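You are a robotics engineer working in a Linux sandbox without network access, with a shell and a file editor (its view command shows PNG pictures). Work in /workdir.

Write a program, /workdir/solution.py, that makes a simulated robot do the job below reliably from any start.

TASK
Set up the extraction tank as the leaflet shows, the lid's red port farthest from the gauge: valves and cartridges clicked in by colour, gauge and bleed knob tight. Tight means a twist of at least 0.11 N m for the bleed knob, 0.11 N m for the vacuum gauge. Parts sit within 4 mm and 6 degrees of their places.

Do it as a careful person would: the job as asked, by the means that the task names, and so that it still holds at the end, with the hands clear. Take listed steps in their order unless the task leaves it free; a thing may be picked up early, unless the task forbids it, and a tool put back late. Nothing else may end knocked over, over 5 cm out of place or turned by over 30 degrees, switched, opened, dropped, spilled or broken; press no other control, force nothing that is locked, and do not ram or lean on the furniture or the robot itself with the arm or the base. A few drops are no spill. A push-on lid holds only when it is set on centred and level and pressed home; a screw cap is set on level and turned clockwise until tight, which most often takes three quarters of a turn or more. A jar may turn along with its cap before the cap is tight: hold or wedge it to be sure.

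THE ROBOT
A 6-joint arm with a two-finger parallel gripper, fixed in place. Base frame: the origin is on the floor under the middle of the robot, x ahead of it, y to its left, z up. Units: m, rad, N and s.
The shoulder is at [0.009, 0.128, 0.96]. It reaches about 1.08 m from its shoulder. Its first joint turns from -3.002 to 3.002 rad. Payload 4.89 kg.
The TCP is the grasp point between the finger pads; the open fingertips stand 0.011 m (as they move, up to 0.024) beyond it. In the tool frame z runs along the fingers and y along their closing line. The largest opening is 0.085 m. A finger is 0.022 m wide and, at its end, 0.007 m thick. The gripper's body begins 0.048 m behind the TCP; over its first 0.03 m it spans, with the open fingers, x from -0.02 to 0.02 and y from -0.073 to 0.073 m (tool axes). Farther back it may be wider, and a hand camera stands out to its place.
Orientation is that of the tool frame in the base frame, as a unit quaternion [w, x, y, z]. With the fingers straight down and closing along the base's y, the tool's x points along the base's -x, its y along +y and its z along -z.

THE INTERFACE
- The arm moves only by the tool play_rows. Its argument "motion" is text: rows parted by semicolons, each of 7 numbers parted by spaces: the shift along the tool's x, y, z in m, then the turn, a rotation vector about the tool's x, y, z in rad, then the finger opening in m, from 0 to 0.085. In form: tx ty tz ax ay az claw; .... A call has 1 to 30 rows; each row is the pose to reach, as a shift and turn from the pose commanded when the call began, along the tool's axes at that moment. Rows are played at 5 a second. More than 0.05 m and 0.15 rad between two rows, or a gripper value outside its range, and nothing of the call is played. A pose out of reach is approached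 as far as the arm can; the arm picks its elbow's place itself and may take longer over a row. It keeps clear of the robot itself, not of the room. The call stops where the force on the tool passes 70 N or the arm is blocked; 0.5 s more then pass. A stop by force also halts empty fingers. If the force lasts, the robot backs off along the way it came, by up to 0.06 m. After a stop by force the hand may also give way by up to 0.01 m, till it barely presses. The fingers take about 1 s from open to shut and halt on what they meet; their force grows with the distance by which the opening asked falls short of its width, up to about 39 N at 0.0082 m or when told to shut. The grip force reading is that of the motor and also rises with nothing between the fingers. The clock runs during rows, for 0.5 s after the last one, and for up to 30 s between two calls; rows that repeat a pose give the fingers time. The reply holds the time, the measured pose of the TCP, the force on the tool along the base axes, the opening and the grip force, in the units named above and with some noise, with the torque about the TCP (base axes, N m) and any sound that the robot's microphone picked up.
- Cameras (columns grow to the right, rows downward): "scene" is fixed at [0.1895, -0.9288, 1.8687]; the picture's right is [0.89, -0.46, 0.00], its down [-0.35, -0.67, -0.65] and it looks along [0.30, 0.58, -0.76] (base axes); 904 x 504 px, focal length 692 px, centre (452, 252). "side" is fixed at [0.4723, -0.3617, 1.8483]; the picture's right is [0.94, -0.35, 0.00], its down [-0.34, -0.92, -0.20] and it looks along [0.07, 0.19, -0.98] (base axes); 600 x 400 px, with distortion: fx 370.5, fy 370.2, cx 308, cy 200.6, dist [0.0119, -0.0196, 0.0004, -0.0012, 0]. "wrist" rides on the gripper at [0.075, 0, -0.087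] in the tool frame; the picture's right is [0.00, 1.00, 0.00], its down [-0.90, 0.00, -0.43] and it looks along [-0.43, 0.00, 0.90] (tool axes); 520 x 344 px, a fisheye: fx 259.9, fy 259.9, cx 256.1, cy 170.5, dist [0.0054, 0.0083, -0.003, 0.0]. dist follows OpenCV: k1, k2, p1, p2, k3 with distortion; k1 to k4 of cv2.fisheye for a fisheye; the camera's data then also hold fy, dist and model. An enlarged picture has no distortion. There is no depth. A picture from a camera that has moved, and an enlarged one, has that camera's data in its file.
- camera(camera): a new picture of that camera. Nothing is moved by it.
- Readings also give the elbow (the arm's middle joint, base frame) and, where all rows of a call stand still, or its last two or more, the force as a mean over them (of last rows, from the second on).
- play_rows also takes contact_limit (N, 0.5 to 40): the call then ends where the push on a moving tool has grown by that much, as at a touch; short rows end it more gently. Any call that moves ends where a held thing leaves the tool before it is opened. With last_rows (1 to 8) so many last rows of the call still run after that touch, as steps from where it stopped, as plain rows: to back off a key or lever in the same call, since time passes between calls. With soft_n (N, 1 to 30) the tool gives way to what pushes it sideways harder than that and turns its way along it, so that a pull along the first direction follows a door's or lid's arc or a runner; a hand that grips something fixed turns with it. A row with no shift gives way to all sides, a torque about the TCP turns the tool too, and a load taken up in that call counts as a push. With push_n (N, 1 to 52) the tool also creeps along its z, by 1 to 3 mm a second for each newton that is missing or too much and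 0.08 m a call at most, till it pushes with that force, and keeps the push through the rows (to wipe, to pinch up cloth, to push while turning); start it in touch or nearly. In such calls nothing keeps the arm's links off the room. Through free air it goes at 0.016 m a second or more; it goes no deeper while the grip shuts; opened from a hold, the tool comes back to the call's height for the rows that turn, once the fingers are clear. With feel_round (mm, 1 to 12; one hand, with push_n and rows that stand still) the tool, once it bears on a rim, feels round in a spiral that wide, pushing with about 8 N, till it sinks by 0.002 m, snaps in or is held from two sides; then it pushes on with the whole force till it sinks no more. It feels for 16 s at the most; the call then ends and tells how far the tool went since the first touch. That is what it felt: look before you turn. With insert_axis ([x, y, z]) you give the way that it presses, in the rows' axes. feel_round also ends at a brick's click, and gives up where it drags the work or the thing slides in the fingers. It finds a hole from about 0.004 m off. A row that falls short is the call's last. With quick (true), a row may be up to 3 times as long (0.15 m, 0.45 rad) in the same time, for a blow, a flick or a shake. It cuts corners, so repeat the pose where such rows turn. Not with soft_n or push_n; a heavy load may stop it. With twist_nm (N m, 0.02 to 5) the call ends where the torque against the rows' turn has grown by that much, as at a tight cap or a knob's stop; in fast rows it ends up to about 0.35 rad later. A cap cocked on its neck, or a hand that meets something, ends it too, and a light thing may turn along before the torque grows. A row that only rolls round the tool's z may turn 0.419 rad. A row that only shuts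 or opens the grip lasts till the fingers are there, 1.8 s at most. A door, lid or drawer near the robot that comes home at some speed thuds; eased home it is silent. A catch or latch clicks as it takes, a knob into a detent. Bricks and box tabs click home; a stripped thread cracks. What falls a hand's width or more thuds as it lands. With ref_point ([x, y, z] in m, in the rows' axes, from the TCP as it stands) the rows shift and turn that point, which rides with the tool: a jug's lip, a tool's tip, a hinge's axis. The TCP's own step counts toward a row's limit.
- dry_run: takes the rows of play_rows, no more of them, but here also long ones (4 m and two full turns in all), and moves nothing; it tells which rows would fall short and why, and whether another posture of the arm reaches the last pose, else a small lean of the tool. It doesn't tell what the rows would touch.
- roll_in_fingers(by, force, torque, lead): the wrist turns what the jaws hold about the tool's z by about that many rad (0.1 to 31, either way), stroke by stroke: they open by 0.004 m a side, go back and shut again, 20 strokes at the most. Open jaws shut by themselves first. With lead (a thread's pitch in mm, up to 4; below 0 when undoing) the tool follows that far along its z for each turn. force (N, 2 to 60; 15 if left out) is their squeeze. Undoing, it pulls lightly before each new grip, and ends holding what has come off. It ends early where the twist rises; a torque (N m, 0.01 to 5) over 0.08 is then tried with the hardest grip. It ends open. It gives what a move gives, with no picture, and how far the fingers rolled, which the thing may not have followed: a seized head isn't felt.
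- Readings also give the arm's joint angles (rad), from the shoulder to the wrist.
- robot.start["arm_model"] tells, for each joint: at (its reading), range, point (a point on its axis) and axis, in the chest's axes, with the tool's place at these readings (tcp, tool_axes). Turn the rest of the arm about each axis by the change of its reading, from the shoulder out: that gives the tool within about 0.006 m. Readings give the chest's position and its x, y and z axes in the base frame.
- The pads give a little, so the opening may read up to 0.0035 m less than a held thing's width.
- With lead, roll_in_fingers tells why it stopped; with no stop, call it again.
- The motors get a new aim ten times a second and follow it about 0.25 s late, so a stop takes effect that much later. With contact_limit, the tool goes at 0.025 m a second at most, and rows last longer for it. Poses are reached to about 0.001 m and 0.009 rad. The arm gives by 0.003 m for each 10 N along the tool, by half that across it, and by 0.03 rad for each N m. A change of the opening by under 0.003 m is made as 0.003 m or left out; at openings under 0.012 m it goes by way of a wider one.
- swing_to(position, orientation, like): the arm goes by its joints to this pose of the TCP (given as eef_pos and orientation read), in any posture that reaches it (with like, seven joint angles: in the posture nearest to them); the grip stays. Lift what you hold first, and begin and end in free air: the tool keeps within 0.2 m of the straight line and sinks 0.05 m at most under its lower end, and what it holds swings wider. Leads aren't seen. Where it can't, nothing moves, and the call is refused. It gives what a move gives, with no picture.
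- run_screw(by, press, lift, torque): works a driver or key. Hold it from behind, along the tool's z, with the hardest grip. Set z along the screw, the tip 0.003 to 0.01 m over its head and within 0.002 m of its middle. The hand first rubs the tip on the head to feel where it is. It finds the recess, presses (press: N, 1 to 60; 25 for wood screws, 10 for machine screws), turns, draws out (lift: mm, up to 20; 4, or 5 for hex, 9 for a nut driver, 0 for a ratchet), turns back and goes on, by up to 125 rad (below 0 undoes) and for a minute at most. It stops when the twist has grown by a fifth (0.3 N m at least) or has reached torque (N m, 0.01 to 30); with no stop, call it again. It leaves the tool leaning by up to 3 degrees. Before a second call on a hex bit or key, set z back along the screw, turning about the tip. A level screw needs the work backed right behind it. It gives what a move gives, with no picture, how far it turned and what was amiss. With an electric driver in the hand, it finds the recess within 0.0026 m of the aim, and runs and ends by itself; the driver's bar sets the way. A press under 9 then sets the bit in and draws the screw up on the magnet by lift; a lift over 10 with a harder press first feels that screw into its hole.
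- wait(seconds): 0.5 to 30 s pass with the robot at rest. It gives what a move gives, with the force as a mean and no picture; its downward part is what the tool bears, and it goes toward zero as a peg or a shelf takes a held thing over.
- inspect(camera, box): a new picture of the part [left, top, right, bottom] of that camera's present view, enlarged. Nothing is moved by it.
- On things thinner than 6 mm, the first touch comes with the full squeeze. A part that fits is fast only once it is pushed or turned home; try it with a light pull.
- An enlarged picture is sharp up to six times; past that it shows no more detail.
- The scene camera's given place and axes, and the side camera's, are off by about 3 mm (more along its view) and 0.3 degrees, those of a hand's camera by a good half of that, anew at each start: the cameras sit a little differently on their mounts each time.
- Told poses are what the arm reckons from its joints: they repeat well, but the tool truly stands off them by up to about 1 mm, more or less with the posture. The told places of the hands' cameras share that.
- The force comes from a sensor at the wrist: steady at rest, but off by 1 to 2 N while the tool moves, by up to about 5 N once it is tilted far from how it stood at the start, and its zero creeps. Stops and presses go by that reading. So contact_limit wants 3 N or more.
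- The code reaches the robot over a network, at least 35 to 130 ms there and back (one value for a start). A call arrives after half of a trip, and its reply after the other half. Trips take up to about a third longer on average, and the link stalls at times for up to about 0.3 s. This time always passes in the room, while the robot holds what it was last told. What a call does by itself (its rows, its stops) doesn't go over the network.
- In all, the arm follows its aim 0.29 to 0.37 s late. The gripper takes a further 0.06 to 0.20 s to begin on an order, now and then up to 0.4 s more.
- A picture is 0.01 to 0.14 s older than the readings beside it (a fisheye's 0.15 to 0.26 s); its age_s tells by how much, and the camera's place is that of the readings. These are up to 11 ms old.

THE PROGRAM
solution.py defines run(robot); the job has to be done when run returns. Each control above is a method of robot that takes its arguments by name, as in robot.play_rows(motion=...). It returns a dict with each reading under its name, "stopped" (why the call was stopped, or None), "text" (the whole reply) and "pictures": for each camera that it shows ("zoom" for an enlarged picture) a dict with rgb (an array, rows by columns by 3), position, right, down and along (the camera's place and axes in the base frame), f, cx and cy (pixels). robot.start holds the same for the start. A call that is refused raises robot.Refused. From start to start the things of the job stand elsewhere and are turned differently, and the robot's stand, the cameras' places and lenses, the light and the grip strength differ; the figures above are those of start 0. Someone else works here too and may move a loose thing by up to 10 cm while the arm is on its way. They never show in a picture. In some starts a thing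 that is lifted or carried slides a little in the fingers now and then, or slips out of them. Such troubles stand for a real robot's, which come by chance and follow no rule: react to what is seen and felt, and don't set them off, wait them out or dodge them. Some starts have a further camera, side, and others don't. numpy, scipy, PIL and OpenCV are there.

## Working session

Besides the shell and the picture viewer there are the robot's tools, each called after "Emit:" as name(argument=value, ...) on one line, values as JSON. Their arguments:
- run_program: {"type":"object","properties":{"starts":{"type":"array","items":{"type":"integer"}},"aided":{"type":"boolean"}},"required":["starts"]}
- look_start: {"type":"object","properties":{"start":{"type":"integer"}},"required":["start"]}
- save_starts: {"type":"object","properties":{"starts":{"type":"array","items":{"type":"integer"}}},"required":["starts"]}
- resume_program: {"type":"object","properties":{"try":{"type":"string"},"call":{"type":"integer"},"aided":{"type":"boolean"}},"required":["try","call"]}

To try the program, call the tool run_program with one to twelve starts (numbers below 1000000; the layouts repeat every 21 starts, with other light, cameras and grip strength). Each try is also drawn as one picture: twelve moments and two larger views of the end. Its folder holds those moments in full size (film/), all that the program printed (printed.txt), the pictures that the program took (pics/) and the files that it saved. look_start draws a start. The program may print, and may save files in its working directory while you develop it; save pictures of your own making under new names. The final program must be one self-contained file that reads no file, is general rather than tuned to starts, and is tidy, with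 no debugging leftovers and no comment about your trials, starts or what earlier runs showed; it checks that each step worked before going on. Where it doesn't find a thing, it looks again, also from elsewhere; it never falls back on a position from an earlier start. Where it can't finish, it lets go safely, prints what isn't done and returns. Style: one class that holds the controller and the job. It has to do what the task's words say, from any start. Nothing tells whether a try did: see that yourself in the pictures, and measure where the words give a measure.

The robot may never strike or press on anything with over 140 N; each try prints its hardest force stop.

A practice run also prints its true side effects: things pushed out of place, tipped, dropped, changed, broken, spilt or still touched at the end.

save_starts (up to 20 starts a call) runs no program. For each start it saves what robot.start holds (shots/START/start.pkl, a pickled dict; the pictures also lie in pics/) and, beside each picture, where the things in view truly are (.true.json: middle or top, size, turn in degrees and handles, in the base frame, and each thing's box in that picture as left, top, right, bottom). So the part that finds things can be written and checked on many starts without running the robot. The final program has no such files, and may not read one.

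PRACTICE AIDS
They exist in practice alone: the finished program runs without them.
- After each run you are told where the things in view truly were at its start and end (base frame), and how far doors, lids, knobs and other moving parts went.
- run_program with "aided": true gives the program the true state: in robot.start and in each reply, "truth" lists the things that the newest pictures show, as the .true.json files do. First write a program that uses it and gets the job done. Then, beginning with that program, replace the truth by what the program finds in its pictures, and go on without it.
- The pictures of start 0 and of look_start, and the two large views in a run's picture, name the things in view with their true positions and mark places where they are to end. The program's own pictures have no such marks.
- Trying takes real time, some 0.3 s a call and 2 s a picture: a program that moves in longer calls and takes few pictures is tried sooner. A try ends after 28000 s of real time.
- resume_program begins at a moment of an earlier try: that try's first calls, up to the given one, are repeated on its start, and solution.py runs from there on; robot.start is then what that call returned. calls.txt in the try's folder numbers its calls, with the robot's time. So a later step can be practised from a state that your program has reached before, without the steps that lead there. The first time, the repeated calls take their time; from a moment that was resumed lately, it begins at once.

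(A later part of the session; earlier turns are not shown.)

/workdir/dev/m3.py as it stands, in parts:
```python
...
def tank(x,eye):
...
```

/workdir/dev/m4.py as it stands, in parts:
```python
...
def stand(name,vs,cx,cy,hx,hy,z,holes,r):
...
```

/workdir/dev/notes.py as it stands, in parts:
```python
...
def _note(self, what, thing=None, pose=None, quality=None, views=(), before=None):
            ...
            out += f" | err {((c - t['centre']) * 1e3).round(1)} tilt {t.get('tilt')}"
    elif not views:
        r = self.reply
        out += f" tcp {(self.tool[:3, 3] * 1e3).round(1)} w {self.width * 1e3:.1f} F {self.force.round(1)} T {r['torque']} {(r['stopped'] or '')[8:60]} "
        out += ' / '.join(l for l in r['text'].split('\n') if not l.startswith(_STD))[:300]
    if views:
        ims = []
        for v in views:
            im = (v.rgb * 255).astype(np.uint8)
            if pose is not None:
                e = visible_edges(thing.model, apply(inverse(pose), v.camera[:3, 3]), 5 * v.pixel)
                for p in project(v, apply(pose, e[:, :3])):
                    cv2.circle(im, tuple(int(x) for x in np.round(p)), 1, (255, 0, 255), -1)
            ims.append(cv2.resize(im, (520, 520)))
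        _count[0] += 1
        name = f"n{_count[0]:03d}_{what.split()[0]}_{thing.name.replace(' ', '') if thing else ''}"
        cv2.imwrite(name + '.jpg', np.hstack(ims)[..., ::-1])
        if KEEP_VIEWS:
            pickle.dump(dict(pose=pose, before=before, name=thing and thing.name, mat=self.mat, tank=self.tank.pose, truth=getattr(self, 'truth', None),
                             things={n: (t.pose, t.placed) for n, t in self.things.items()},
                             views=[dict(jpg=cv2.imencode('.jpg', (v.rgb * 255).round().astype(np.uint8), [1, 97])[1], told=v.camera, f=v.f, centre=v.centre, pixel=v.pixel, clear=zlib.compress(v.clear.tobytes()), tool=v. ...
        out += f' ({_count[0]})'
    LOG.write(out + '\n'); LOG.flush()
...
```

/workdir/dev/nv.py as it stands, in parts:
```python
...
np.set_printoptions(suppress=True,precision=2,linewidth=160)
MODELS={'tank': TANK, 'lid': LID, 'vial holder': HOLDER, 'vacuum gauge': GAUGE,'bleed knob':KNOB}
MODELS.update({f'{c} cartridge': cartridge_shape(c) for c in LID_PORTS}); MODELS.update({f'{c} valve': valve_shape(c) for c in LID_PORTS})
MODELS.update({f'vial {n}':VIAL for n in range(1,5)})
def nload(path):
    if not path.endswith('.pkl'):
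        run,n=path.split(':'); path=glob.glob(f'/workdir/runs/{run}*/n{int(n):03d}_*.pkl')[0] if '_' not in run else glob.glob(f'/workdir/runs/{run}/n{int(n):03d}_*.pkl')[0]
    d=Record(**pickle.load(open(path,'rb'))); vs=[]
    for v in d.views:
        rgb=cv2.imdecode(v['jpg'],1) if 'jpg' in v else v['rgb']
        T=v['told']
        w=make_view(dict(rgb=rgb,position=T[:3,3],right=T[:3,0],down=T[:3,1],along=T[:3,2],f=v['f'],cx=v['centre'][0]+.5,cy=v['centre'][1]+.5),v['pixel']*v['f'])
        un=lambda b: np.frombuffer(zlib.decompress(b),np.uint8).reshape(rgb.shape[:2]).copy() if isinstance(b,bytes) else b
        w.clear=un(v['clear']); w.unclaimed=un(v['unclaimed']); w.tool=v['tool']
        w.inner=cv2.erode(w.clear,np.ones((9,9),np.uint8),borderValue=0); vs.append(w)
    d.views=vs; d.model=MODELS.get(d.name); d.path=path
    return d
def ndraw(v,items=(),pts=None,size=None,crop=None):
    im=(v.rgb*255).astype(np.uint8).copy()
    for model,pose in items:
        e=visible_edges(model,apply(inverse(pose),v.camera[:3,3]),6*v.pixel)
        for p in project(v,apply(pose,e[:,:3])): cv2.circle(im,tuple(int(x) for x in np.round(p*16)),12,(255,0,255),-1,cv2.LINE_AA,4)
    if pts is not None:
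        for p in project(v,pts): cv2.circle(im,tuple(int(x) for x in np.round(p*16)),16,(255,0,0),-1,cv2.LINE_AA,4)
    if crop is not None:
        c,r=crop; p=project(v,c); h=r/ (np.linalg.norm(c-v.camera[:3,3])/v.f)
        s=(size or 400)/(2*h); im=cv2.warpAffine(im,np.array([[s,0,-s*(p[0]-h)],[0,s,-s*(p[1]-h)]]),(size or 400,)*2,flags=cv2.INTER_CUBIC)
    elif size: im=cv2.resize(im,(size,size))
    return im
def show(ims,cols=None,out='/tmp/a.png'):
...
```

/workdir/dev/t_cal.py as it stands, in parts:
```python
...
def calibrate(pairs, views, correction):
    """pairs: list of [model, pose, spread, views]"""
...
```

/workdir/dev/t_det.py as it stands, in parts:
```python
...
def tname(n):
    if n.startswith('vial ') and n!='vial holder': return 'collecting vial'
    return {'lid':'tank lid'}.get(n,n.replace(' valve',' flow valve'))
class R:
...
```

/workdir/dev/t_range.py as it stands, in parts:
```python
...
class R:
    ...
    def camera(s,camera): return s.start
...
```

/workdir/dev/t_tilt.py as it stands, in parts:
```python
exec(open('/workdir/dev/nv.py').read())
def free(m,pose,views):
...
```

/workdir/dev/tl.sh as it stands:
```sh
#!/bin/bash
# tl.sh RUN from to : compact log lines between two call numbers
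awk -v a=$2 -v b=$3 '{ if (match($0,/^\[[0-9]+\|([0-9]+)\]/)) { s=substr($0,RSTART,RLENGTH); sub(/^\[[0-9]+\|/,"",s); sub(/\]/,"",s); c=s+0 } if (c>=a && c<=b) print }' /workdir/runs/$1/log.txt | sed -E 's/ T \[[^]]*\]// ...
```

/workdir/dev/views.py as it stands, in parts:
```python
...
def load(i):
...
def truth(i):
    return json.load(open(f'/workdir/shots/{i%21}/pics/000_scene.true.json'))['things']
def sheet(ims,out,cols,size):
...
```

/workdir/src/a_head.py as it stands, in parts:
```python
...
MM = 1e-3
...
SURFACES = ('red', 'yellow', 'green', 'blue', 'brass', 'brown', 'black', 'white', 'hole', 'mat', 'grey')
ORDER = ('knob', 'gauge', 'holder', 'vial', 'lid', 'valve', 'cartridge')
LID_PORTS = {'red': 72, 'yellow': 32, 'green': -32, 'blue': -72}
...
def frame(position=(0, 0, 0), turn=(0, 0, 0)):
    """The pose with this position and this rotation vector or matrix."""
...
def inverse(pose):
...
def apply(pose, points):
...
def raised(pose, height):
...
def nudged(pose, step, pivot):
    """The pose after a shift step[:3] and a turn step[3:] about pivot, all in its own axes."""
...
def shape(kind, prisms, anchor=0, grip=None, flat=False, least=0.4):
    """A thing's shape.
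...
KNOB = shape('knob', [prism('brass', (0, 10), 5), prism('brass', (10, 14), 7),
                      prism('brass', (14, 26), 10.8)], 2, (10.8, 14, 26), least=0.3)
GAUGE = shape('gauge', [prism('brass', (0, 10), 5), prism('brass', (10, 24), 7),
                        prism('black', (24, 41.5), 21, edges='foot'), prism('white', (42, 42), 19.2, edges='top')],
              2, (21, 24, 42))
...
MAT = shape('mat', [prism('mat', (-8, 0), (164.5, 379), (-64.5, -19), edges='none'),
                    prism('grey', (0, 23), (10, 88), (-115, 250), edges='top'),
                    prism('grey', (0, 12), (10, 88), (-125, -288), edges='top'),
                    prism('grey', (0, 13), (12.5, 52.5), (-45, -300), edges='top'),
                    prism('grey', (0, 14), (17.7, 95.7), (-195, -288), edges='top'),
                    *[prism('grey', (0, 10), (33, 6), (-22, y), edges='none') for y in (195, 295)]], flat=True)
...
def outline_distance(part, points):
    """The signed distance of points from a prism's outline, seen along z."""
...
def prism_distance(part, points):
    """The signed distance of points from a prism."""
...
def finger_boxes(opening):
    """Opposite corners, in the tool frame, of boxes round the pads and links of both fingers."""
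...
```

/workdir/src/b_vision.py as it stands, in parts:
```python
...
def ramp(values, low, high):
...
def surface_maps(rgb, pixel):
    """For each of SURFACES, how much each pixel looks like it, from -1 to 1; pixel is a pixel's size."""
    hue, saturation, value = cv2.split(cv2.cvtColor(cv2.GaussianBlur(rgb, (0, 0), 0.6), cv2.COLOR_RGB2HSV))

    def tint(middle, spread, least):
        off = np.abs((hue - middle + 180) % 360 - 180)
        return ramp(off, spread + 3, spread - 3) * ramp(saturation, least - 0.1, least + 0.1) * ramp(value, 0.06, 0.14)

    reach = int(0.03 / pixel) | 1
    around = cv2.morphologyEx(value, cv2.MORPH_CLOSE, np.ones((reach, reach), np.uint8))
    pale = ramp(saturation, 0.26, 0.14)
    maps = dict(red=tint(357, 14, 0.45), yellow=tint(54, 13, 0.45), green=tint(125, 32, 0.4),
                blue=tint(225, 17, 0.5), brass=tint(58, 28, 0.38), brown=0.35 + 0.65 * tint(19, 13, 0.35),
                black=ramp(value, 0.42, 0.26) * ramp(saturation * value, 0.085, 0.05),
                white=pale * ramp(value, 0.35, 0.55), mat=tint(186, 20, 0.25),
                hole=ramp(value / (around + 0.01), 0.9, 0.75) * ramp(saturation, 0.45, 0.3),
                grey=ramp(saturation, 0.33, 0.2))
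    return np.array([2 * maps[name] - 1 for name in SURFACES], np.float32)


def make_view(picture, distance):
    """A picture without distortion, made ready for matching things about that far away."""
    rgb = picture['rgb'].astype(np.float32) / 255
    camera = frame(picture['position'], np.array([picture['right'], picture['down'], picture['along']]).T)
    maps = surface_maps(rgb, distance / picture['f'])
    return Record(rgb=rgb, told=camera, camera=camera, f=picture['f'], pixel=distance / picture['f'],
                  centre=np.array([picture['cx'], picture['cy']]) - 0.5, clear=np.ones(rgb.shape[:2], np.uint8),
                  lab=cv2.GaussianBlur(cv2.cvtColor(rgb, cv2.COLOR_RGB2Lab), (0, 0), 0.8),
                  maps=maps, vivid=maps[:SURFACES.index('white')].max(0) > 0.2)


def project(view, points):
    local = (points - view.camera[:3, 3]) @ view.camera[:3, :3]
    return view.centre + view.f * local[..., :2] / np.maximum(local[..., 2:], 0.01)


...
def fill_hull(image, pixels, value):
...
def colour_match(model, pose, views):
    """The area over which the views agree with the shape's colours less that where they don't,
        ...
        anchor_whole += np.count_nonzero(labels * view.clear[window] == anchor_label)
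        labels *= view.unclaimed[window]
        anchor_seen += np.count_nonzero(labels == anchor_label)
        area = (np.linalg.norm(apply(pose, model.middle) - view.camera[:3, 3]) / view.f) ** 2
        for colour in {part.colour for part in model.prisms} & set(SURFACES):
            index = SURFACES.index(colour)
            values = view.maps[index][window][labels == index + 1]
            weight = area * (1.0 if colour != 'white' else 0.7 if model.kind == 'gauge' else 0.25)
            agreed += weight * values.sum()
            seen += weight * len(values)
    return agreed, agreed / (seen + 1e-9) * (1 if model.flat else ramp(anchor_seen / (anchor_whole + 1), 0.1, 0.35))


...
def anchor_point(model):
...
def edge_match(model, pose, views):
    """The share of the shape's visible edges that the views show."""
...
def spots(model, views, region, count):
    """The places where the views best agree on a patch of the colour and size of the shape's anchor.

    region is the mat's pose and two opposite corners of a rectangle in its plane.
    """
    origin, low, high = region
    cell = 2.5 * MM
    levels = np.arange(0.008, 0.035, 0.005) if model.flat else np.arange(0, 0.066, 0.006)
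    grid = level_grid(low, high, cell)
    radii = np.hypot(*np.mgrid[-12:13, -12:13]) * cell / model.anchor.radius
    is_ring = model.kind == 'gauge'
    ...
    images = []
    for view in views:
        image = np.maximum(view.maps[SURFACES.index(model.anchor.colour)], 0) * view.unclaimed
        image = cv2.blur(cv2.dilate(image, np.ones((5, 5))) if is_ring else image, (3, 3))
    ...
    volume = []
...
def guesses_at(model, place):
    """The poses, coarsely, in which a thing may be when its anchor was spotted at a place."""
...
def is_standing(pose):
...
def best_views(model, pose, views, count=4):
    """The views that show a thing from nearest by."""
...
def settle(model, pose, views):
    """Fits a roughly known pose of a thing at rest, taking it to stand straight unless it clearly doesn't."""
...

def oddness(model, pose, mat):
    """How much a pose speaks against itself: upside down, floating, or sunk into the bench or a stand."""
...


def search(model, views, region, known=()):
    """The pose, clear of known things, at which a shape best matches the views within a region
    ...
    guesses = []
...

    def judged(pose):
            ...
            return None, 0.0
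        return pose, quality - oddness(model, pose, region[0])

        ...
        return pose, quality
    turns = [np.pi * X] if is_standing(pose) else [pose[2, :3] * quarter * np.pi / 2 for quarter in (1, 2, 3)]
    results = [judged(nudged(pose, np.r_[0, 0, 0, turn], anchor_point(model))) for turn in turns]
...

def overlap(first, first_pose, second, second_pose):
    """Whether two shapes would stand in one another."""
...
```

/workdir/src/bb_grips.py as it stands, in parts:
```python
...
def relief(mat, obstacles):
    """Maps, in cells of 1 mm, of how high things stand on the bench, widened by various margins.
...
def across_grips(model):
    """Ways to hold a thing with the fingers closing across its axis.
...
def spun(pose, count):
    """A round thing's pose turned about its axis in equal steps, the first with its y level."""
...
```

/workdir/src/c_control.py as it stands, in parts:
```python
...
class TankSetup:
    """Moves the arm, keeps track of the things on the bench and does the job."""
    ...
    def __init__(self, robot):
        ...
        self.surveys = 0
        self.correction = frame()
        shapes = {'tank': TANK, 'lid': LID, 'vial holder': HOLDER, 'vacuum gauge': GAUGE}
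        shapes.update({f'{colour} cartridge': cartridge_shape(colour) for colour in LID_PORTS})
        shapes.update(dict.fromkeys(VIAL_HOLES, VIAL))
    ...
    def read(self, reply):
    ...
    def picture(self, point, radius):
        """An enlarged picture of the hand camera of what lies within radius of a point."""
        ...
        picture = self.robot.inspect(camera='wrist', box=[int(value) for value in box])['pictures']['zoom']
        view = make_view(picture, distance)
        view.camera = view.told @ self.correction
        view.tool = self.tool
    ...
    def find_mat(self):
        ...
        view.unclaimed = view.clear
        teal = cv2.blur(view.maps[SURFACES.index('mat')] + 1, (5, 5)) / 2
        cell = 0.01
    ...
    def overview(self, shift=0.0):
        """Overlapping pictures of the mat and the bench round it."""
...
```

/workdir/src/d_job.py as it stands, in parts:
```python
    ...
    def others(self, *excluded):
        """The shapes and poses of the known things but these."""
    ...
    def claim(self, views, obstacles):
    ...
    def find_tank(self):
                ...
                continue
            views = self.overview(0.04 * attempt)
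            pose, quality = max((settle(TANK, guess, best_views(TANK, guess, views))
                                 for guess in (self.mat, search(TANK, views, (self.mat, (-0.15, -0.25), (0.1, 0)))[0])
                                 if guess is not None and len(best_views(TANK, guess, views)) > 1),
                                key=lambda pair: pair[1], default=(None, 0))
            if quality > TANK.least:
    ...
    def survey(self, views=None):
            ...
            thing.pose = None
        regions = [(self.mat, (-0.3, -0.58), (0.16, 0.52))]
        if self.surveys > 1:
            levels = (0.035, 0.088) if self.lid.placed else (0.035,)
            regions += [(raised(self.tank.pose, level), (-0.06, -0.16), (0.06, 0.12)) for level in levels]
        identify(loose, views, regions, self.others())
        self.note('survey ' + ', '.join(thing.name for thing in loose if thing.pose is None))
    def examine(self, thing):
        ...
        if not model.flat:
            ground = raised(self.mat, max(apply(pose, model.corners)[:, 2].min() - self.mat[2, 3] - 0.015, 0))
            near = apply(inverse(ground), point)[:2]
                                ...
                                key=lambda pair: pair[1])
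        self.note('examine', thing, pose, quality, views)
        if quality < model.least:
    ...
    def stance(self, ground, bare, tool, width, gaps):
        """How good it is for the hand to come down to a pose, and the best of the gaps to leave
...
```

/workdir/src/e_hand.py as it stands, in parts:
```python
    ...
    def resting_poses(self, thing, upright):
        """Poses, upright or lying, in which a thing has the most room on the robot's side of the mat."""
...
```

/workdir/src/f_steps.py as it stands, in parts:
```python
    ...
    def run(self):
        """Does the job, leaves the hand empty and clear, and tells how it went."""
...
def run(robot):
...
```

```bash
cd /workdir && dev/tl.sh 027_start16 0 320 'mouth|checkpoint' | head -40
```

```text
[83|55] survey vacuum gauge tcp [833.6 -26. 1051.4] w 85.1 F [-0.6 0.7 -1.] 
[98|64] examine bleed knob at [819.8 -375.5 754.2] tilt 0.0 q 0.52 | err [0.8 0.5 1.2] tilt 0 (1)
[98|64] plan angle=0 firm=4.4 foot=15.1 rise=0.0 merit=10.8 open=39.6 bleed knob tcp [788.9 -479.2 880.3] w 85.1 F [0.3 0.6 -1.] 
[106|67] late bleed knob at [819.8 -375.5 754.2] tilt 0.0 q 0.86 moved [-0. -0. 0.] [0. 0. 0.] | err [0.8 0.5 1.2] tilt 0 (2)
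[116|73] closed bleed knob tcp [820.2 -375.7 780.1] w 21.6 F [0.1 1.4 0.1] 
[125|77] in hand bleed knob at [815.7 -79.7 825.] tilt 0.0 q 0.90 moved [0.5 0.1 -1.1] [-0. 0.1 -0.] | err [0.7 0.3 -0.] tilt 1 (3)
[134|83] lowered 7.6 bleed knob tcp [816.1 -79.4 835.9] w 21.6 F [0. 0.2 0.1] touch
[142|86] pull 4.3 bleed knob tcp [815.7 -79.4 835.6] w 21.6 F [-1.9 1.2 -1.2] 
[398|158] twists [0.08 0.09 0.12 0.11 0.11 0.13 0.15 0.14 0.15 0.16 0.18] h -1.1 n 26 bleed knob tcp [816.4 -79.8 827.7] w 21.6 F [-0.8 0.5 -0.3] 
[412|166] follow tank at [842.9 28.6 807.2] tilt 0.0 q 0.99 moved [0.4 0.3 0.] [0. 0. 0.] (4)
[466|202] survey vacuum gauge tcp [792.7 392.2 1010.8] w 28.3 F [-0.6 -0.3 -1.1] 
[547|238] survey vacuum gauge tcp [813.1 469.2 1005.8] w 28.3 F [-1. -0.3 -0.8] 
[630|274] survey vacuum gauge tcp [813.3 432.1 1010.8] w 28.3 F [-1.4 0.4 -0.4] 
[712|310] survey vacuum gauge tcp [805. 414.8 1010.] w 28.3 F [-1.4 -0.5 -0.4] 
[712|310] TROUBLE the vacuum gauge was not found tcp [805. 414.8 1010.] w 28.3 F [-1.4 -0.5 -0.4] 
[752|317] follow tank at [842.9 28.7 807.2] tilt 0.0 q 0.99 moved [-0. 0.1 -0.] [-0. 0. 0.] (5)
```

```bash
cd /workdir && ls runs/027_start16/pics | head -12; ls runs/027_start16/pics | wc -l; cat runs/027_start16/pics/$(ls runs/027_start16/pics | grep zoom | grep json | head -1); ls runs/027_start7/pics | wc -l; du -sh runs; df -h . | tail -1; ls shots
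```

```text
000_scene.json
000_scene.png
000_side.json
000_side.png
000_wrist.json
000_wrist.png
001_scene.json
001_scene.png
004_zoom.json
004_zoom.png
008_zoom.json
008_zoom.png
558
{"position": [0.5802, 0.4007, 1.0937], "right": [-0.4362, 0.8999, -0.0026], "down": [0.7867, 0.3827, 0.4844], "along": [0.4369, 0.2092, -0.8748], "f": 394.8, "cx": 261.2, "cy": 361.2, "age_s": 0.173}44
2.5G	runs
/dev/vda        252G  4.3G   77G   6% /
0
1
10
11
12
13
14
15
16
17
18
19
2
3
4
5
6
7
8
9
```

```bash
cd /workdir && cat > dev/pv.py <<'EOF'
"""views from a run's pics/ folder; job from a checkpoint"""
exec(open('/workdir/dev/nv.py').read())
import json,time,os,resource
def log(*a): pass
TankSetup.note=lambda *a,**k: None
class R:
    def __init__(s,i): s.start=pickle.load(open(f'/workdir/shots/{i%21 if not os.path.exists(f"/workdir/shots/{i}") else i}/start.pkl','rb'))
def cpjob(run,call=None):
    i=int(run.split('start')[1]); job=TankSetup(R(i))
    cps=sorted(glob.glob(f'/workdir/runs/{run}/cp*.state'))
    if call is not None: cps=[c for c in cps if int(c[-10:-6])<=call]
    if cps:
        state=pickle.load(open(cps[-1],'rb'))
        for n,d in state.pop('_things').items(): vars(job.things[n]).update(d)
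        state.pop('_calls'); job.__dict__.update(state)
    return job
def pload(job,run,a,b,width=0.085,dist=0.36):
    vs=[]
    for f in sorted(glob.glob(f'/workdir/runs/{run}/pics/*_zoom.json'),key=lambda f:int(os.path.basename(f).split('_')[0])):
        if a<=int(os.path.basename(f).split('_')[0])<=b:
            p=json.load(open(f)); p['rgb']=cv2.imread(f[:-4]+'png')[...,::-1].copy()
            v=make_view(p,dist); v.camera=v.told@job.correction; v.tool=v.told@inverse(job.mount)
            for corners in finger_boxes(width):
                fill_hull(v.clear,project(v,apply(v.tool,list(itertools.product(*corners.T)))),0)
            v.inner=cv2.erode(v.clear,np.ones((9,9),np.uint8),borderValue=0); v.unclaimed=v.clear.copy(); vs.append(v)
    return vs
def truth(i): return json.load(open(f'/workdir/shots/{i%21}/pics/000_scene.true.json'))['things']
def tname(n):
    if n.startswith('vial ') and n!='vial holder': return 'collecting vial'
    return {'lid':'tank lid'}.get(n,n.replace(' valve',' flow valve'))
def rss(): return resource.getrusage(0).ru_maxrss//1024
EOF
cat > /tmp/t.py <<'EOF'
exec(open('/workdir/dev/pv.py').read())
print(rss())
job=cpjob('027_start16',60); vs=pload(job,'027_start16',2,55); print(len(vs),[v.rgb.shape for v in vs][:13],rss())
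vs=vs[:12]
job.claim(vs,job.others())
T=[t for t in truth(16) if t['name']=='vacuum gauge'][0]; print(T)
pose=frame(np.array(T['centre'])-GAUGE.middle)
near=best_views(GAUGE,pose,vs); print(len(near))
p,q=settle(GAUGE,pose,near); print(q,colour_match(GAUGE,p,near),edge_match(GAUGE,p,near),apply(p,GAUGE.middle))
print(np.array(spots(GAUGE,vs,(job.mat,(-0.3,-0.58),(0.16,0.52)),12)))
print(search(GAUGE,vs,(job.mat,(-0.3,-0.58),(0.16,0.52)),job.others()),rss())
ims=[ndraw(v,[(GAUGE,p)],crop=(p[:3,3],0.07),size=330) for v in near]
for v in near:
    v.rgb=np.dstack([(v.maps[SURFACES.index('black')]+1)/2,(v.maps[SURFACES.index('white')]+1)/2,v.unclaimed*0.4])
ims+=[ndraw(v,[],crop=(p[:3,3],0.07),size=330) for v in near]
show(ims,len(near))
EOF
python3 /tmp/t.py
```

```text
85
14 [(520, 520, 3), (520, 520, 3), (520, 520, 3), (520, 520, 3), (520, 520, 3), (520, 520, 3), (520, 520, 3), (520, 520, 3), (520, 520, 3), (520, 520, 3), (520, 520, 3), (520, 520, 3), (520, 520, 3)] 386
{'name': 'vacuum gauge', 'centre': [0.797, -0.21, 0.772], 'size': [0.042, 0.042, 0.042], 'yaw': -90.0, 'tilt': 0, 'foot_top_z': [0.751, 0.793], 'box': [561, 302, 585, 325]}
4
0.620171453230794 (np.float64(0.002470805031884382), np.float64(0.3198644181145943)) 0.9204784883469939 [ 0.8  -0.21  0.77]
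[[0.71 0.27 0.76]
 [0.7  0.3  0.76]
 [0.8  0.39 0.75]
 [0.83 0.42 0.75]
 [0.73 0.29 0.76]
 [0.84 0.39 0.75]
 [0.76 0.36 0.75]
 [0.79 0.43 0.75]
 [0.73 0.37 0.76]
 [0.67 0.28 0.81]
 [1.   0.54 0.76]
 [0.8  0.36 0.75]]
(array([[ 1.  ,  0.  , -0.  ,  0.65],
       [ 0.  ,  1.  ,  0.  ,  0.28],
       [ 0.  , -0.  ,  1.  ,  0.74],
       [ 0.  ,  0.  ,  0.  ,  1.  ]]), np.float64(0.08232387263094113)) 386
```

View /tmp/a.png

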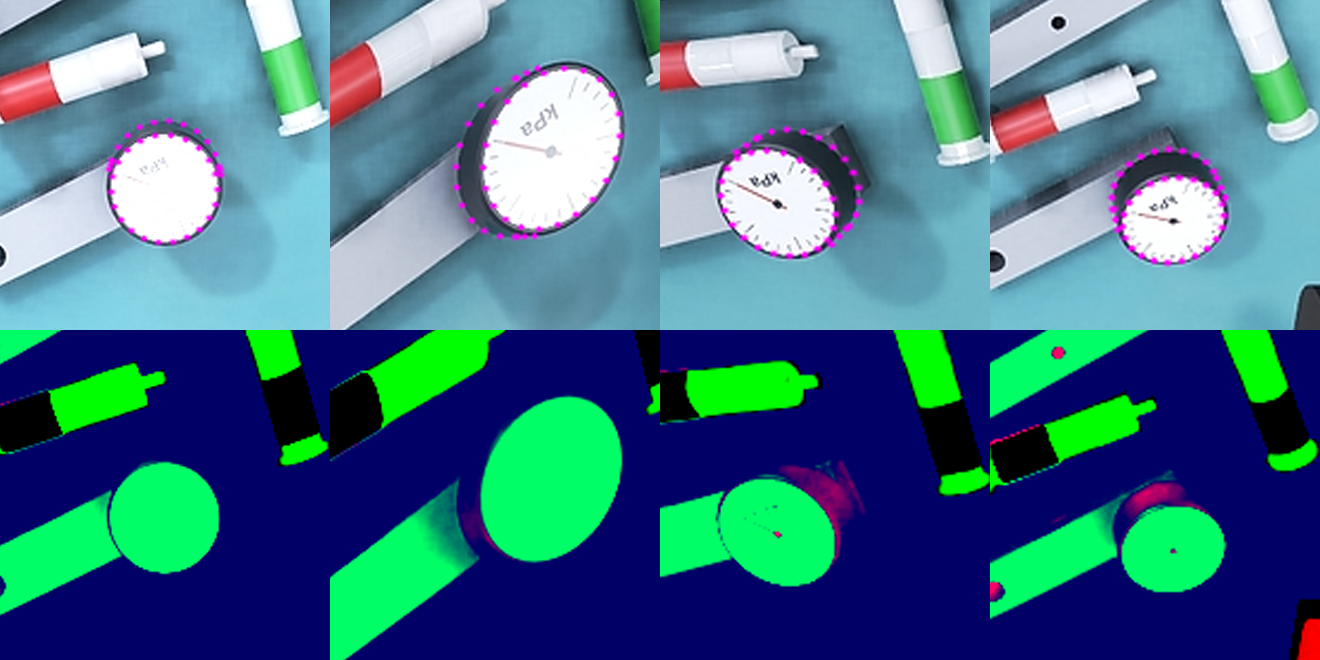

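```bash
cd /workdir && cat > dev/t_col.py <<'EOF'
exec(open('/workdir/dev/pv.py').read())
out={}
for run in sorted(glob.glob('/workdir/runs/02[5-9]_start*')):
    run=os.path.basename(run)
    if not glob.glob(f'/workdir/runs/{run}/cp*.state'): continue
    i=int(run.split('start')[1])
    if i in out: continue
    job=cpjob(run,70)
    if job.mat is None: continue
    vs=pload(job,run,2,55)[:12]
    if len(vs)<12: continue
    g=job.things['vacuum gauge']
    if g.pose is None:
        T=[t for t in truth(i) if t['name']=='vacuum gauge'][0]; pose=frame(np.array(T['centre'])-GAUGE.middle)
        g.pose=settle(GAUGE,pose,best_views(GAUGE,pose,vs))[0]
    rec=[]
    for v in vs:
        rgb=cv2.GaussianBlur(v.rgb,(0,0),0.6)
        m=(v.maps[SURFACES.index('mat')]>0.5)&(v.clear>0)
        item={'mat':rgb[m][::50],'all':rgb[v.clear>0][::50]}
        for th in job.things.values():
            if th.pose is None or th is job.tank: continue
            job.claim([v],job.others(th))
            model,pose=th.model,th.pose
            px=project(v,apply(pose,model.corners)); eye=(v.camera[:3,3]-pose[:3,3])@pose[:3,2]
            outl=np.split(px,np.cumsum([len(p.corners) for p in model.prisms])[:-1]); lab=np.zeros(v.clear.shape,np.uint8)
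            for part,o in sorted(zip(model.prisms,outl),key=lambda p:-max(p[0].low-eye,eye-p[0].high)):
                if part.high>part.low or eye>part.high: fill_hull(lab,o,SURFACES.index(part.colour)+1 if part.colour else 0)
            lab*=v.unclaimed
            for k in np.unique(lab)[1:]:
                mk=cv2.erode(np.uint8(lab==k),np.ones((3,3),np.uint8))>0
                if mk.sum()>15: item.setdefault((SURFACES[k-1],model.kind),[]).append(rgb[mk])
        rec.append({k:(np.vstack(x) if isinstance(x,list) else x) for k,x in item.items()})
    out[i]=rec
pickle.dump(out,open('/workdir/dev/cols.pkl','wb')); print(sorted(out))
EOF
time python3 dev/t_col.py
cat > /tmp/t.py <<'EOF'
import pickle,numpy as np,cv2
np.set_printoptions(suppress=True,precision=2,linewidth=200)
D=pickle.load(open('/workdir/dev/cols.pkl','rb'))
def hsv(a): return cv2.cvtColor(a[None].astype(np.float32),cv2.COLOR_RGB2HSV)[0]
for i in sorted(D):
    r=D[i]; mats=[np.median(hsv(x['mat']),0) for x in r if len(x['mat'])>50]
    mats=np.array(mats)
    b=hsv(np.vstack([x[('black','gauge')] for x in r if ('black','gauge') in x]))
    m=hsv(np.vstack([x['mat'] for x in r]))
    w=hsv(np.vstack([x[('white','cartridge')] for x in r if ('white','cartridge') in x]))
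    print(f'{i:2d} mat',np.median(mats,0),'V rng',mats[:,2].min().round(2),mats[:,2].max().round(2),'shadow V,C',np.percentile(m[:,2],2).round(2),np.percentile(m[:,1]*m[:,2],2).round(2),'| black V',np.percentile(b[:,2],[25,50,85]),'C',np.percentile(b[:,1]*b[:,2],[50,85]),'| white S,V',np.percentile(w[:,1],[50,90]),np.percentile(w[:,2],[10,50]))
EOF
python3 /tmp/t.py
```

```text
[1, 2, 3, 4, 5, 6, 7, 8, 9, 10, 12, 14, 15, 16, 17, 18, 19]
 1 mat [181.52   0.37   0.48] V rng 0.37 0.54 shadow V,C 0.23 0.08 | black V [0.12 0.15 0.23] C [0.02 0.05] | white S,V [0.03 0.05] [0.68 0.79]
 2 mat [174.77   0.32   0.49] V rng 0.34 0.54 shadow V,C 0.24 0.08 | black V [0.11 0.14 0.21] C [0.02 0.04] | white S,V [0.07 0.11] [0.57 0.76]
 3 mat [183.74   0.4    0.57] V rng 0.41 0.62 shadow V,C 0.23 0.09 | black V [0.15 0.18 0.27] C [0.04 0.08] | white S,V [0.04 0.06] [0.64 0.75]
 4 mat [182.66   0.35   0.46] V rng 0.33 0.53 shadow V,C 0.21 0.07 | black V [0.13 0.17 0.24] C [0.02 0.04] | white S,V [0.04 0.06] [0.61 0.71]
 5 mat [185.8    0.37   0.66] V rng 0.48 0.77 shadow V,C 0.29 0.11 | black V [0.19 0.25 0.33] C [0.05 0.08] | white S,V [0.02 0.04] [0.82 0.94]
 6 mat [182.18   0.35   0.56] V rng 0.43 0.6 shadow V,C 0.27 0.09 | black V [0.12 0.16 0.23] C [0.03 0.05] | white S,V [0.03 0.05] [0.71 0.86]
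 7 mat [187.19   0.4    0.65] V rng 0.45 0.72 shadow V,C 0.26 0.1 | black V [0.17 0.21 0.28] C [0.04 0.08] | white S,V [0.04 0.05] [0.79 0.88]
 8 mat [178.71   0.34   0.57] V rng 0.43 0.63 shadow V,C 0.27 0.09 | black V [0.16 0.19 0.29] C [0.01 0.04] | white S,V [0.05 0.07] [0.66 0.83]
 9 mat [186.83   0.38   0.62] V rng 0.47 0.67 shadow V,C 0.27 0.1 | black V [0.17 0.22 0.3 ] C [0.05 0.07] | white S,V [0.02 0.05] [0.64 0.79]
10 mat [186.7    0.41   0.55] V rng 0.42 0.63 shadow V,C 0.23 0.09 | black V [0.11 0.15 0.23] C [0.03 0.06] | white S,V [0.03 0.05] [0.68 0.83]
12 mat [189.87   0.45   0.54] V rng 0.43 0.62 shadow V,C 0.24 0.1 | black V [0.13 0.18 0.25] C [0.04 0.07] | white S,V [0.03 0.08] [0.63 0.74]
14 mat [169.64   0.32   0.54] V rng 0.47 0.58 shadow V,C 0.38 0.12 | black V [0.12 0.15 0.22] C [0.02 0.04] | white S,V [0.08 0.12] [0.75 0.87]
15 mat [183.34   0.41   0.44] V rng 0.31 0.48 shadow V,C 0.19 0.07 | black V [0.12 0.13 0.2 ] C [0.03 0.06] | white S,V [0.03 0.06] [0.6 0.7]
16 mat [193.25   0.44   0.73] V rng 0.52 0.85 shadow V,C 0.31 0.14 | black V [0.2  0.26 0.36] C [0.08 0.11] | white S,V [0.06 0.11] [0.8  0.94]
17 mat [184.81   0.38   0.62] V rng 0.46 0.71 shadow V,C 0.26 0.09 | black V [0.15 0.18 0.26] C [0.01 0.04] | white S,V [0.01 0.03] [0.77 0.87]
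18 mat [184.88   0.41   0.55] V rng 0.44 0.61 shadow V,C 0.24 0.09 | black V [0.16 0.18 0.25] C [0.05 0.08] | white S,V [0.01 0.05] [0.64 0.77]
19 mat [185.27   0.39   0.46] V rng 0.37 0.52 shadow V,C 0.21 0.08 | black V [0.09 0.13 0.2 ] C [0.03 0.05] | white S,V [0.02 0.04] [0.55 0.73]
real	1m29.302s
user	1m25.580s
sys	0m1.733s
```

```bash
cd /workdir && python3 - <<'EOF'
import re
p='src/b_vision.py'; s=open(p).read()
s=s.replace('''    """For each of SURFACES, how much each pixel looks like it, from -1 to 1; pixel is a pixel's size."""''','''    """For each of SURFACES, how much each pixel looks like it, from -100 to 100; pixel is a pixel's size."""''')
s=s.replace("return np.array([2 * maps[name] - 1 for name in SURFACES], np.float32)","return np.array([np.int8(200 * maps[name] - 100) for name in SURFACES])")
old=s[s.index('def make_view('):s.index('def project(')]
new='''def make_view(picture, distance, gains=1.0):
    """A picture without distortion, made ready for matching things about that far away."""
    camera = frame(picture['position'], np.array([picture['right'], picture['down'], picture['along']]).T)
    view = Record(rgb=picture['rgb'], told=camera, camera=camera, f=picture['f'], pixel=distance / picture['f'],
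                  centre=np.array([picture['cx'], picture['cy']]) - 0.5, clear=np.ones(picture['rgb'].shape[:2], np.uint8))
    develop(view, gains)
    return view


def develop(view, gains):
    """Works out the colours of a view, with gains for red, green and blue."""
    rgb = np.float32(np.minimum(view.rgb * gains / 255, 1))
    view.lab = cv2.GaussianBlur(cv2.cvtColor(rgb, cv2.COLOR_RGB2Lab), (0, 0), 0.8)
    view.maps = surface_maps(rgb, view.pixel)
    view.vivid = view.maps[:SURFACES.index('white')].max(0) > 20


def balance(views):
    """The gains that undo the brightness and colour cast of the light, judged by the mat."""
    pixels = [view.rgb[(view.maps[SURFACES.index('mat')] > 0) & (view.clear > 0)] for view in views]
    return MAT_COLOUR / np.median(np.vstack(pixels + [MAT_COLOUR]), 0)


'''
s=s.replace(old,new)
s=s.replace("agreed += weight * values.sum()","agreed += weight * values.sum(dtype=int) / 100")
s=s.replace("image = np.maximum(view.maps[SURFACES.index(model.anchor.colour)], 0) * view.unclaimed","image = np.float32(np.maximum(view.maps[SURFACES.index(model.anchor.colour)], 0) * view.unclaimed / 100)")
open(p,'w').write(s)
p='src/a_head.py'; s=open(p).read()
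s=s.replace("ORDER = (","MAT_COLOUR = np.array([86, 136, 140])\nORDER = (")
open(p,'w').write(s)
p='src/c_control.py'; s=open(p).read()
s=s.replace("        self.correction = frame()\n","        self.correction = frame()\n        self.gains = 1.0\n")
s=s.replace("view = make_view(picture, distance)\n","view = make_view(picture, distance, self.gains)\n")
s=s.replace("teal = cv2.blur(view.maps[SURFACES.index('mat')] + 1, (5, 5)) / 2","teal = cv2.blur(np.float32(view.maps[SURFACES.index('mat')]), (5, 5)) / 200 + 0.5")
open(p,'w').write(s)
p='src/d_job.py'; s=open(p).read()
s=s.replace('''            views = self.overview(0.04 * attempt)
''','''            views = self.overview(0.04 * attempt)
            self.gains = balance(views)
            for view in views:
                develop(view, self.gains)
''')
open(p,'w').write(s)
p='dev/notes.py'; s=open(p).read()
s=s.replace("im = (v.rgb * 255).astype(np.uint8)","im = v.rgb.copy()").replace("(v.rgb * 255).round().astype(np.uint8)","v.rgb").replace("mat=self.mat, tank","gains=self.gains, mat=self.mat, tank")
open(p,'w').write(s)
p='dev/nv.py'; s=open(p).read()
s=s.replace("im=(v.rgb*255).astype(np.uint8).copy()","im=v.rgb.copy()").replace("v['pixel']*v['f'])","v['pixel']*v['f'],getattr(d,'gains',1.0) if gains is None else gains)").replace("def nload(path):","def nload(path,gains=None):")
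open(p,'w').write(s)
p='dev/pv.py'; s=open(p).read()
s=s.replace("make_view(p,dist)","make_view(p,dist,job.gains)")
s+='''def calibrate(job,run):
    vs=pload(job,run,2,55)[:12]; job.gains=balance(vs)
    for v in vs: develop(v,job.gains)
    return vs
'''
open(p,'w').write(s)
EOF
grep -n "\.rgb\|\.maps" src/*.py | cut -c1-170
cat > /tmp/t.py <<'EOF'
exec(open('/workdir/dev/pv.py').read())
job=cpjob('027_start17',284)
d=nload('027_start17:22')
for n,(p,pl) in d.things.items(): job.things[n].pose=p; job.things[n].placed=pl
th=job.things['bleed knob']; th.pose=d.pose
print(apply(inverse(job.mat),apply(th.pose,KNOB.middle)), (inverse(job.mat)@th.pose)[:3,2])
gs=across_grips(KNOB)
import collections
print(collections.Counter(round(np.degrees(g.angle)) for g in gs))
bare,taking=relief(job.mat,job.others(th)),relief(job.mat,job.others())
goals=job.resting_poses(th,True); print([apply(inverse(job.mat),g[:3,3]) for g in goals])
res=collections.defaultdict(lambda:[0,0,0])
for g in gs:
    a=round(np.degrees(g.angle))
    t=any(job.stance(taking,bare,p@g.tool,g.width,(0.0025,0.004,0.006,0.009)) for p in spun(th.pose,24))
    v=any(job.stance(bare,bare,p@g.tool,g.width,(0.003,0.005)) for p in spun(goals[0],24))
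    res[a][0]+=t; res[a][1]+=v; res[a][2]+=t and v
print(dict(res))
show([ndraw(v,[(KNOB,th.pose)],size=440) for v in d.views])
EOF
python3 /tmp/t.py
```

```text
src/b_vision.py:38:    rgb = np.float32(np.minimum(view.rgb * gains / 255, 1))
src/b_vision.py:40:    view.maps = surface_maps(rgb, view.pixel)
src/b_vision.py:41:    view.vivid = view.maps[:SURFACES.index('white')].max(0) > 20
src/b_vision.py:46:    pixels = [view.rgb[(view.maps[SURFACES.index('mat')] > 0) & (view.clear > 0)] for view in views]
src/b_vision.py:109:            values = view.maps[index][window][labels == index + 1]
src/b_vision.py:288:        image = np.float32(np.maximum(view.maps[SURFACES.index(model.anchor.colour)], 0) * view.unclaimed / 100)
src/c_control.py:227:        teal = cv2.blur(np.float32(view.maps[SURFACES.index('mat')]), (5, 5)) / 200 + 0.5
[-0.14 -0.07  0.01] [-0.77  0.63 -0.01]
Counter({120: 72, -120: 72, 75: 70, -75: 70, -90: 65, 135: 58, -135: 58, 60: 54, -60: 54, 150: 49, -150: 49, 53: 47, -53: 47, 45: 42, -45: 41, 38: 37, -38: 37, 30: 32, -30: 32, 90: 15, 15: 10, -15: 10, 0: 3})
[array([-0.13, -0.07,  0.  ]), array([-0.13, -0.07,  0.  ])]
{0: [0, 3, 0], 15: [0, 10, 0], -15: [0, 10, 0], 30: [0, 32, 0], -30: [0, 32, 0], 38: [0, 37, 0], -38: [0, 37, 0], 45: [0, 34, 0], -45: [0, 33, 0], 53: [0, 2, 0], -53: [0, 2, 0], 60: [0, 0, 0], -60: [1, 0, 0], 75: [11, 0, 0], -75: [43, 0, 0], 90: [2, 0, 0], -90: [52, 0, 0], 120: [0, 0, 0], -120: [48, 0, 0], 135: [0, 0, 0], -135: [0, 0, 0], 150: [0, 0, 0], -150: [0, 0, 0]}
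```

View /tmp/a.png

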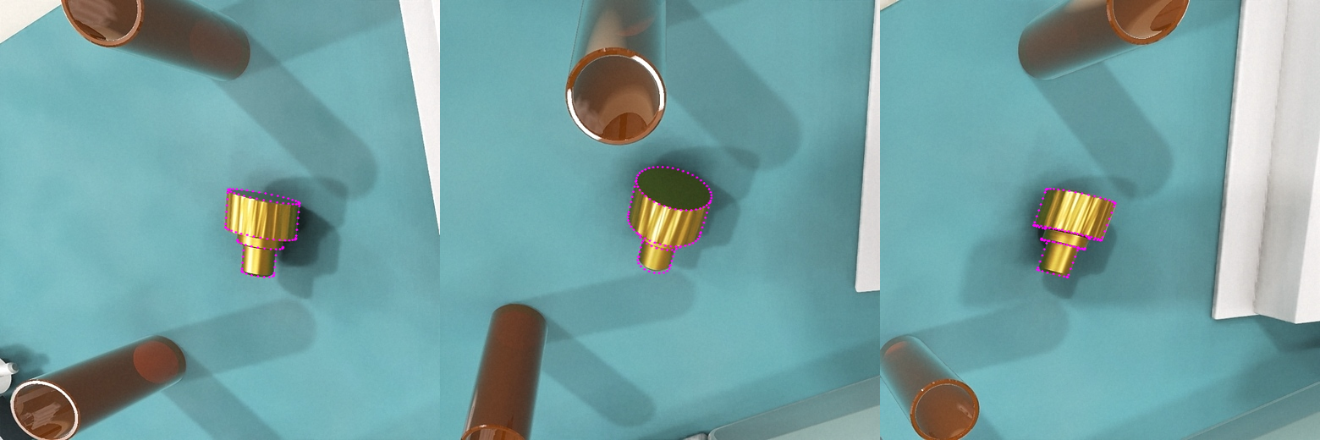

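```bash
cd /workdir && python3 - <<'EOF'
p='src/b_vision.py'; s=open(p).read()
s=s.replace('''    region is the mat's pose and two opposite corners of a rectangle in its plane.
    """
    origin, low, high = region
    cell = 2.5 * MM
    levels = np.arange(0.008, 0.035, 0.005) if model.flat else np.arange(0, 0.066, 0.006)
''','''    region is the mat's pose, two opposite corners of a rectangle in its plane, and a height above it.
    """
    origin, low, high, floor = region
    cell = 2.5 * MM
    levels = floor + (np.arange(0.008, 0.035, 0.005) if model.flat else np.arange(0, 0.066, 0.006))
''')
old=s[s.index('def oddness('):s.index('def search(')]
new='''def oddness(model, pose, region):
    """How much a pose speaks against itself: upside down, aslant, floating, or sunk into the bench or a stand."""
    mat, _, _, floor = region
    local = inverse(mat) @ pose
    corners, body = apply(local, model.corners), apply(local, model.anchor.corners)
    on_bench = np.min(corners[:, 2] - MAT.anchor.low * (outline_distance(MAT.anchor, corners) > -0.004))
    on_stand = 0 if is_standing(pose) else min(prism_distance(stand, body).min() for stand in MAT.prisms[1:])
    return (0.12 * (pose[2, 2] < -0.94) + 0.06 * (0.5 < abs(pose[2, 2]) < 0.94) + 0.2 * ramp(on_stand, -0.002, -0.006)
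            + 0.3 * ramp(on_bench, -0.003, -0.012) + 0.3 * ramp(corners[:, 2].min() - floor, 0.016, 0.04))


'''
s=s.replace(old,new)
s=s.replace("oddness(model, pose, region[0])","oddness(model, pose, region)")
old=s[s.index("    turns = [np.pi * X] if is_standing(pose)"):s.index('def overlap(')]
new='''    if model.kind in ('knob', 'gauge'):
        rivals = guesses_at(model, apply(pose, anchor_point(model)))
        rivals = rivals[:16:2] + rivals[24:26]
    else:
        turns = [np.pi * X] if is_standing(pose) else [pose[2, :3] * quarter * np.pi / 2 for quarter in (1, 2, 3)]
        rivals = [nudged(pose, np.r_[0, 0, 0, turn], anchor_point(model)) for turn in turns]
    return max([(pose, quality)] + [judged(rival) for rival in rivals], key=lambda pair: pair[1])


'''
s=s.replace(old,new)
open(p,'w').write(s)
p='src/d_job.py'; s=open(p).read()
s=s.replace("(self.mat, (-0.15, -0.25), (0.1, 0))","(self.mat, (-0.15, -0.25), (0.1, 0), 0)")
s=s.replace("regions = [(self.mat, (-0.3, -0.58), (0.16, 0.52))]","regions = [(self.mat, (-0.3, -0.58), (0.16, 0.52), 0)]")
s=s.replace('''            levels = (0.035, 0.088) if self.lid.placed else (0.035,)
            regions += [(raised(self.tank.pose, level), (-0.06, -0.16), (0.06, 0.12)) for level in levels]
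''','''            tank = apply(inverse(self.mat), self.tank.pose[:3, 3])[:2]
            floors = (0.035, 0.088) if self.lid.placed else (0.035,)
            regions += [(self.mat, tank - (0.06, 0.16), tank + (0.06, 0.12), floor) for floor in floors]
''')
old=s[s.index("            ground = raised(self.mat, max(apply"):s.index("        self.note('examine'")]
new='''            near = apply(inverse(self.mat), point)[:2]
            floor = max(apply(pose, model.corners)[:, 2].min() - self.mat[2, 3] - 0.015, 0)
            region = self.mat, near - 0.035, near + 0.035, floor
            pose, quality = max((pose, quality - oddness(model, pose, region) + 0.03),
                                search(model, views, region, self.others(thing)), key=lambda pair: pair[1])
'''
s=s.replace(old,new)
open(p,'w').write(s)
EOF
grep -h "restage" runs/02[67]_*/log.txt | cut -c1-75 | sed -E 's/^\[[0-9]+\|[0-9]+\] //; s/tcp.*//' | sort | uniq -c; grep -c restage runs/02[67]_*/log.txt | tr '\n' ' '
```

```text
      4 restage upright=False angle=-1.5707963267948966 bleed knob 
      1 restage upright=False angle=-1.5707963267948966 green cartridge
      1 restage upright=False angle=-1.5707963267948966 green valve 
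      1 restage upright=False angle=-1.5707963267948966 red valve 
      1 restage upright=False angle=-1.5707963267948966 vacuum gauge 
      2 restage upright=False angle=-1.5707963267948966 yellow cartridg
      1 restage upright=False angle=-1.5707963267948966 yellow valve 
      2 restage upright=False angle=-2.0943951023931953 green valve 
      1 restage upright=False angle=-2.356194490192345 green valve 
      1 restage upright=False angle=-2.6179938779914944 vacuum gauge 
      1 restage upright=False angle=1.3089969389957472 red valve 
      4 restage upright=False angle=1.5707963267948966 green valve 
      1 restage upright=False angle=1.5707963267948966 yellow cartridge 
      1 restage upright=False angle=1.5707963267948966 yellow valve 
      8 restage upright=False angle=None blue cartridge 
      7 restage upright=False angle=None blue valve 
      1 restage upright=False angle=None green cartridge 
      6 restage upright=False angle=None red cartridge 
      8 restage upright=False angle=None red valve 
      5 restage upright=False angle=None yellow valve 
      1 restage upright=True angle=-0.2617993877991494 bleed knob 
      1 restage upright=True angle=-0.9162978572970231 vacuum gauge 
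      1 restage upright=True angle=0.5235987755982988 lid 
      1 restage upright=True angle=0.9162978572970231 vacuum gauge 
      1 restage upright=True angle=1.0471975511965976 vial 1 
runs/026_start1/log.txt:3 runs/026_start12/log.txt:2 runs/026_start14/log.txt:7 runs/026_start15/log.txt:5 runs/026_start17/log.txt:4 runs/026_start2/log.txt:3 runs/026_start3/log.txt:0 runs/026_start4/log.txt:2 runs/026_start5/log.txt:4 runs/026_start7/log.txt:0 runs/027_start10/log.txt:4 runs/027_start11/log.txt:0 runs/027_start12/log.txt:2 runs/027_start13/log.txt:0 runs/027_start16/log.txt:0 runs/027_start17/log.txt:5 runs/027_start18/log.txt:4 runs/027_start19/log.txt:5 runs/027_start6/log.txt:3 runs/027_start7/log.txt:0 runs/027_start8/log.txt:4 runs/027_start9/log.txt:5 
```

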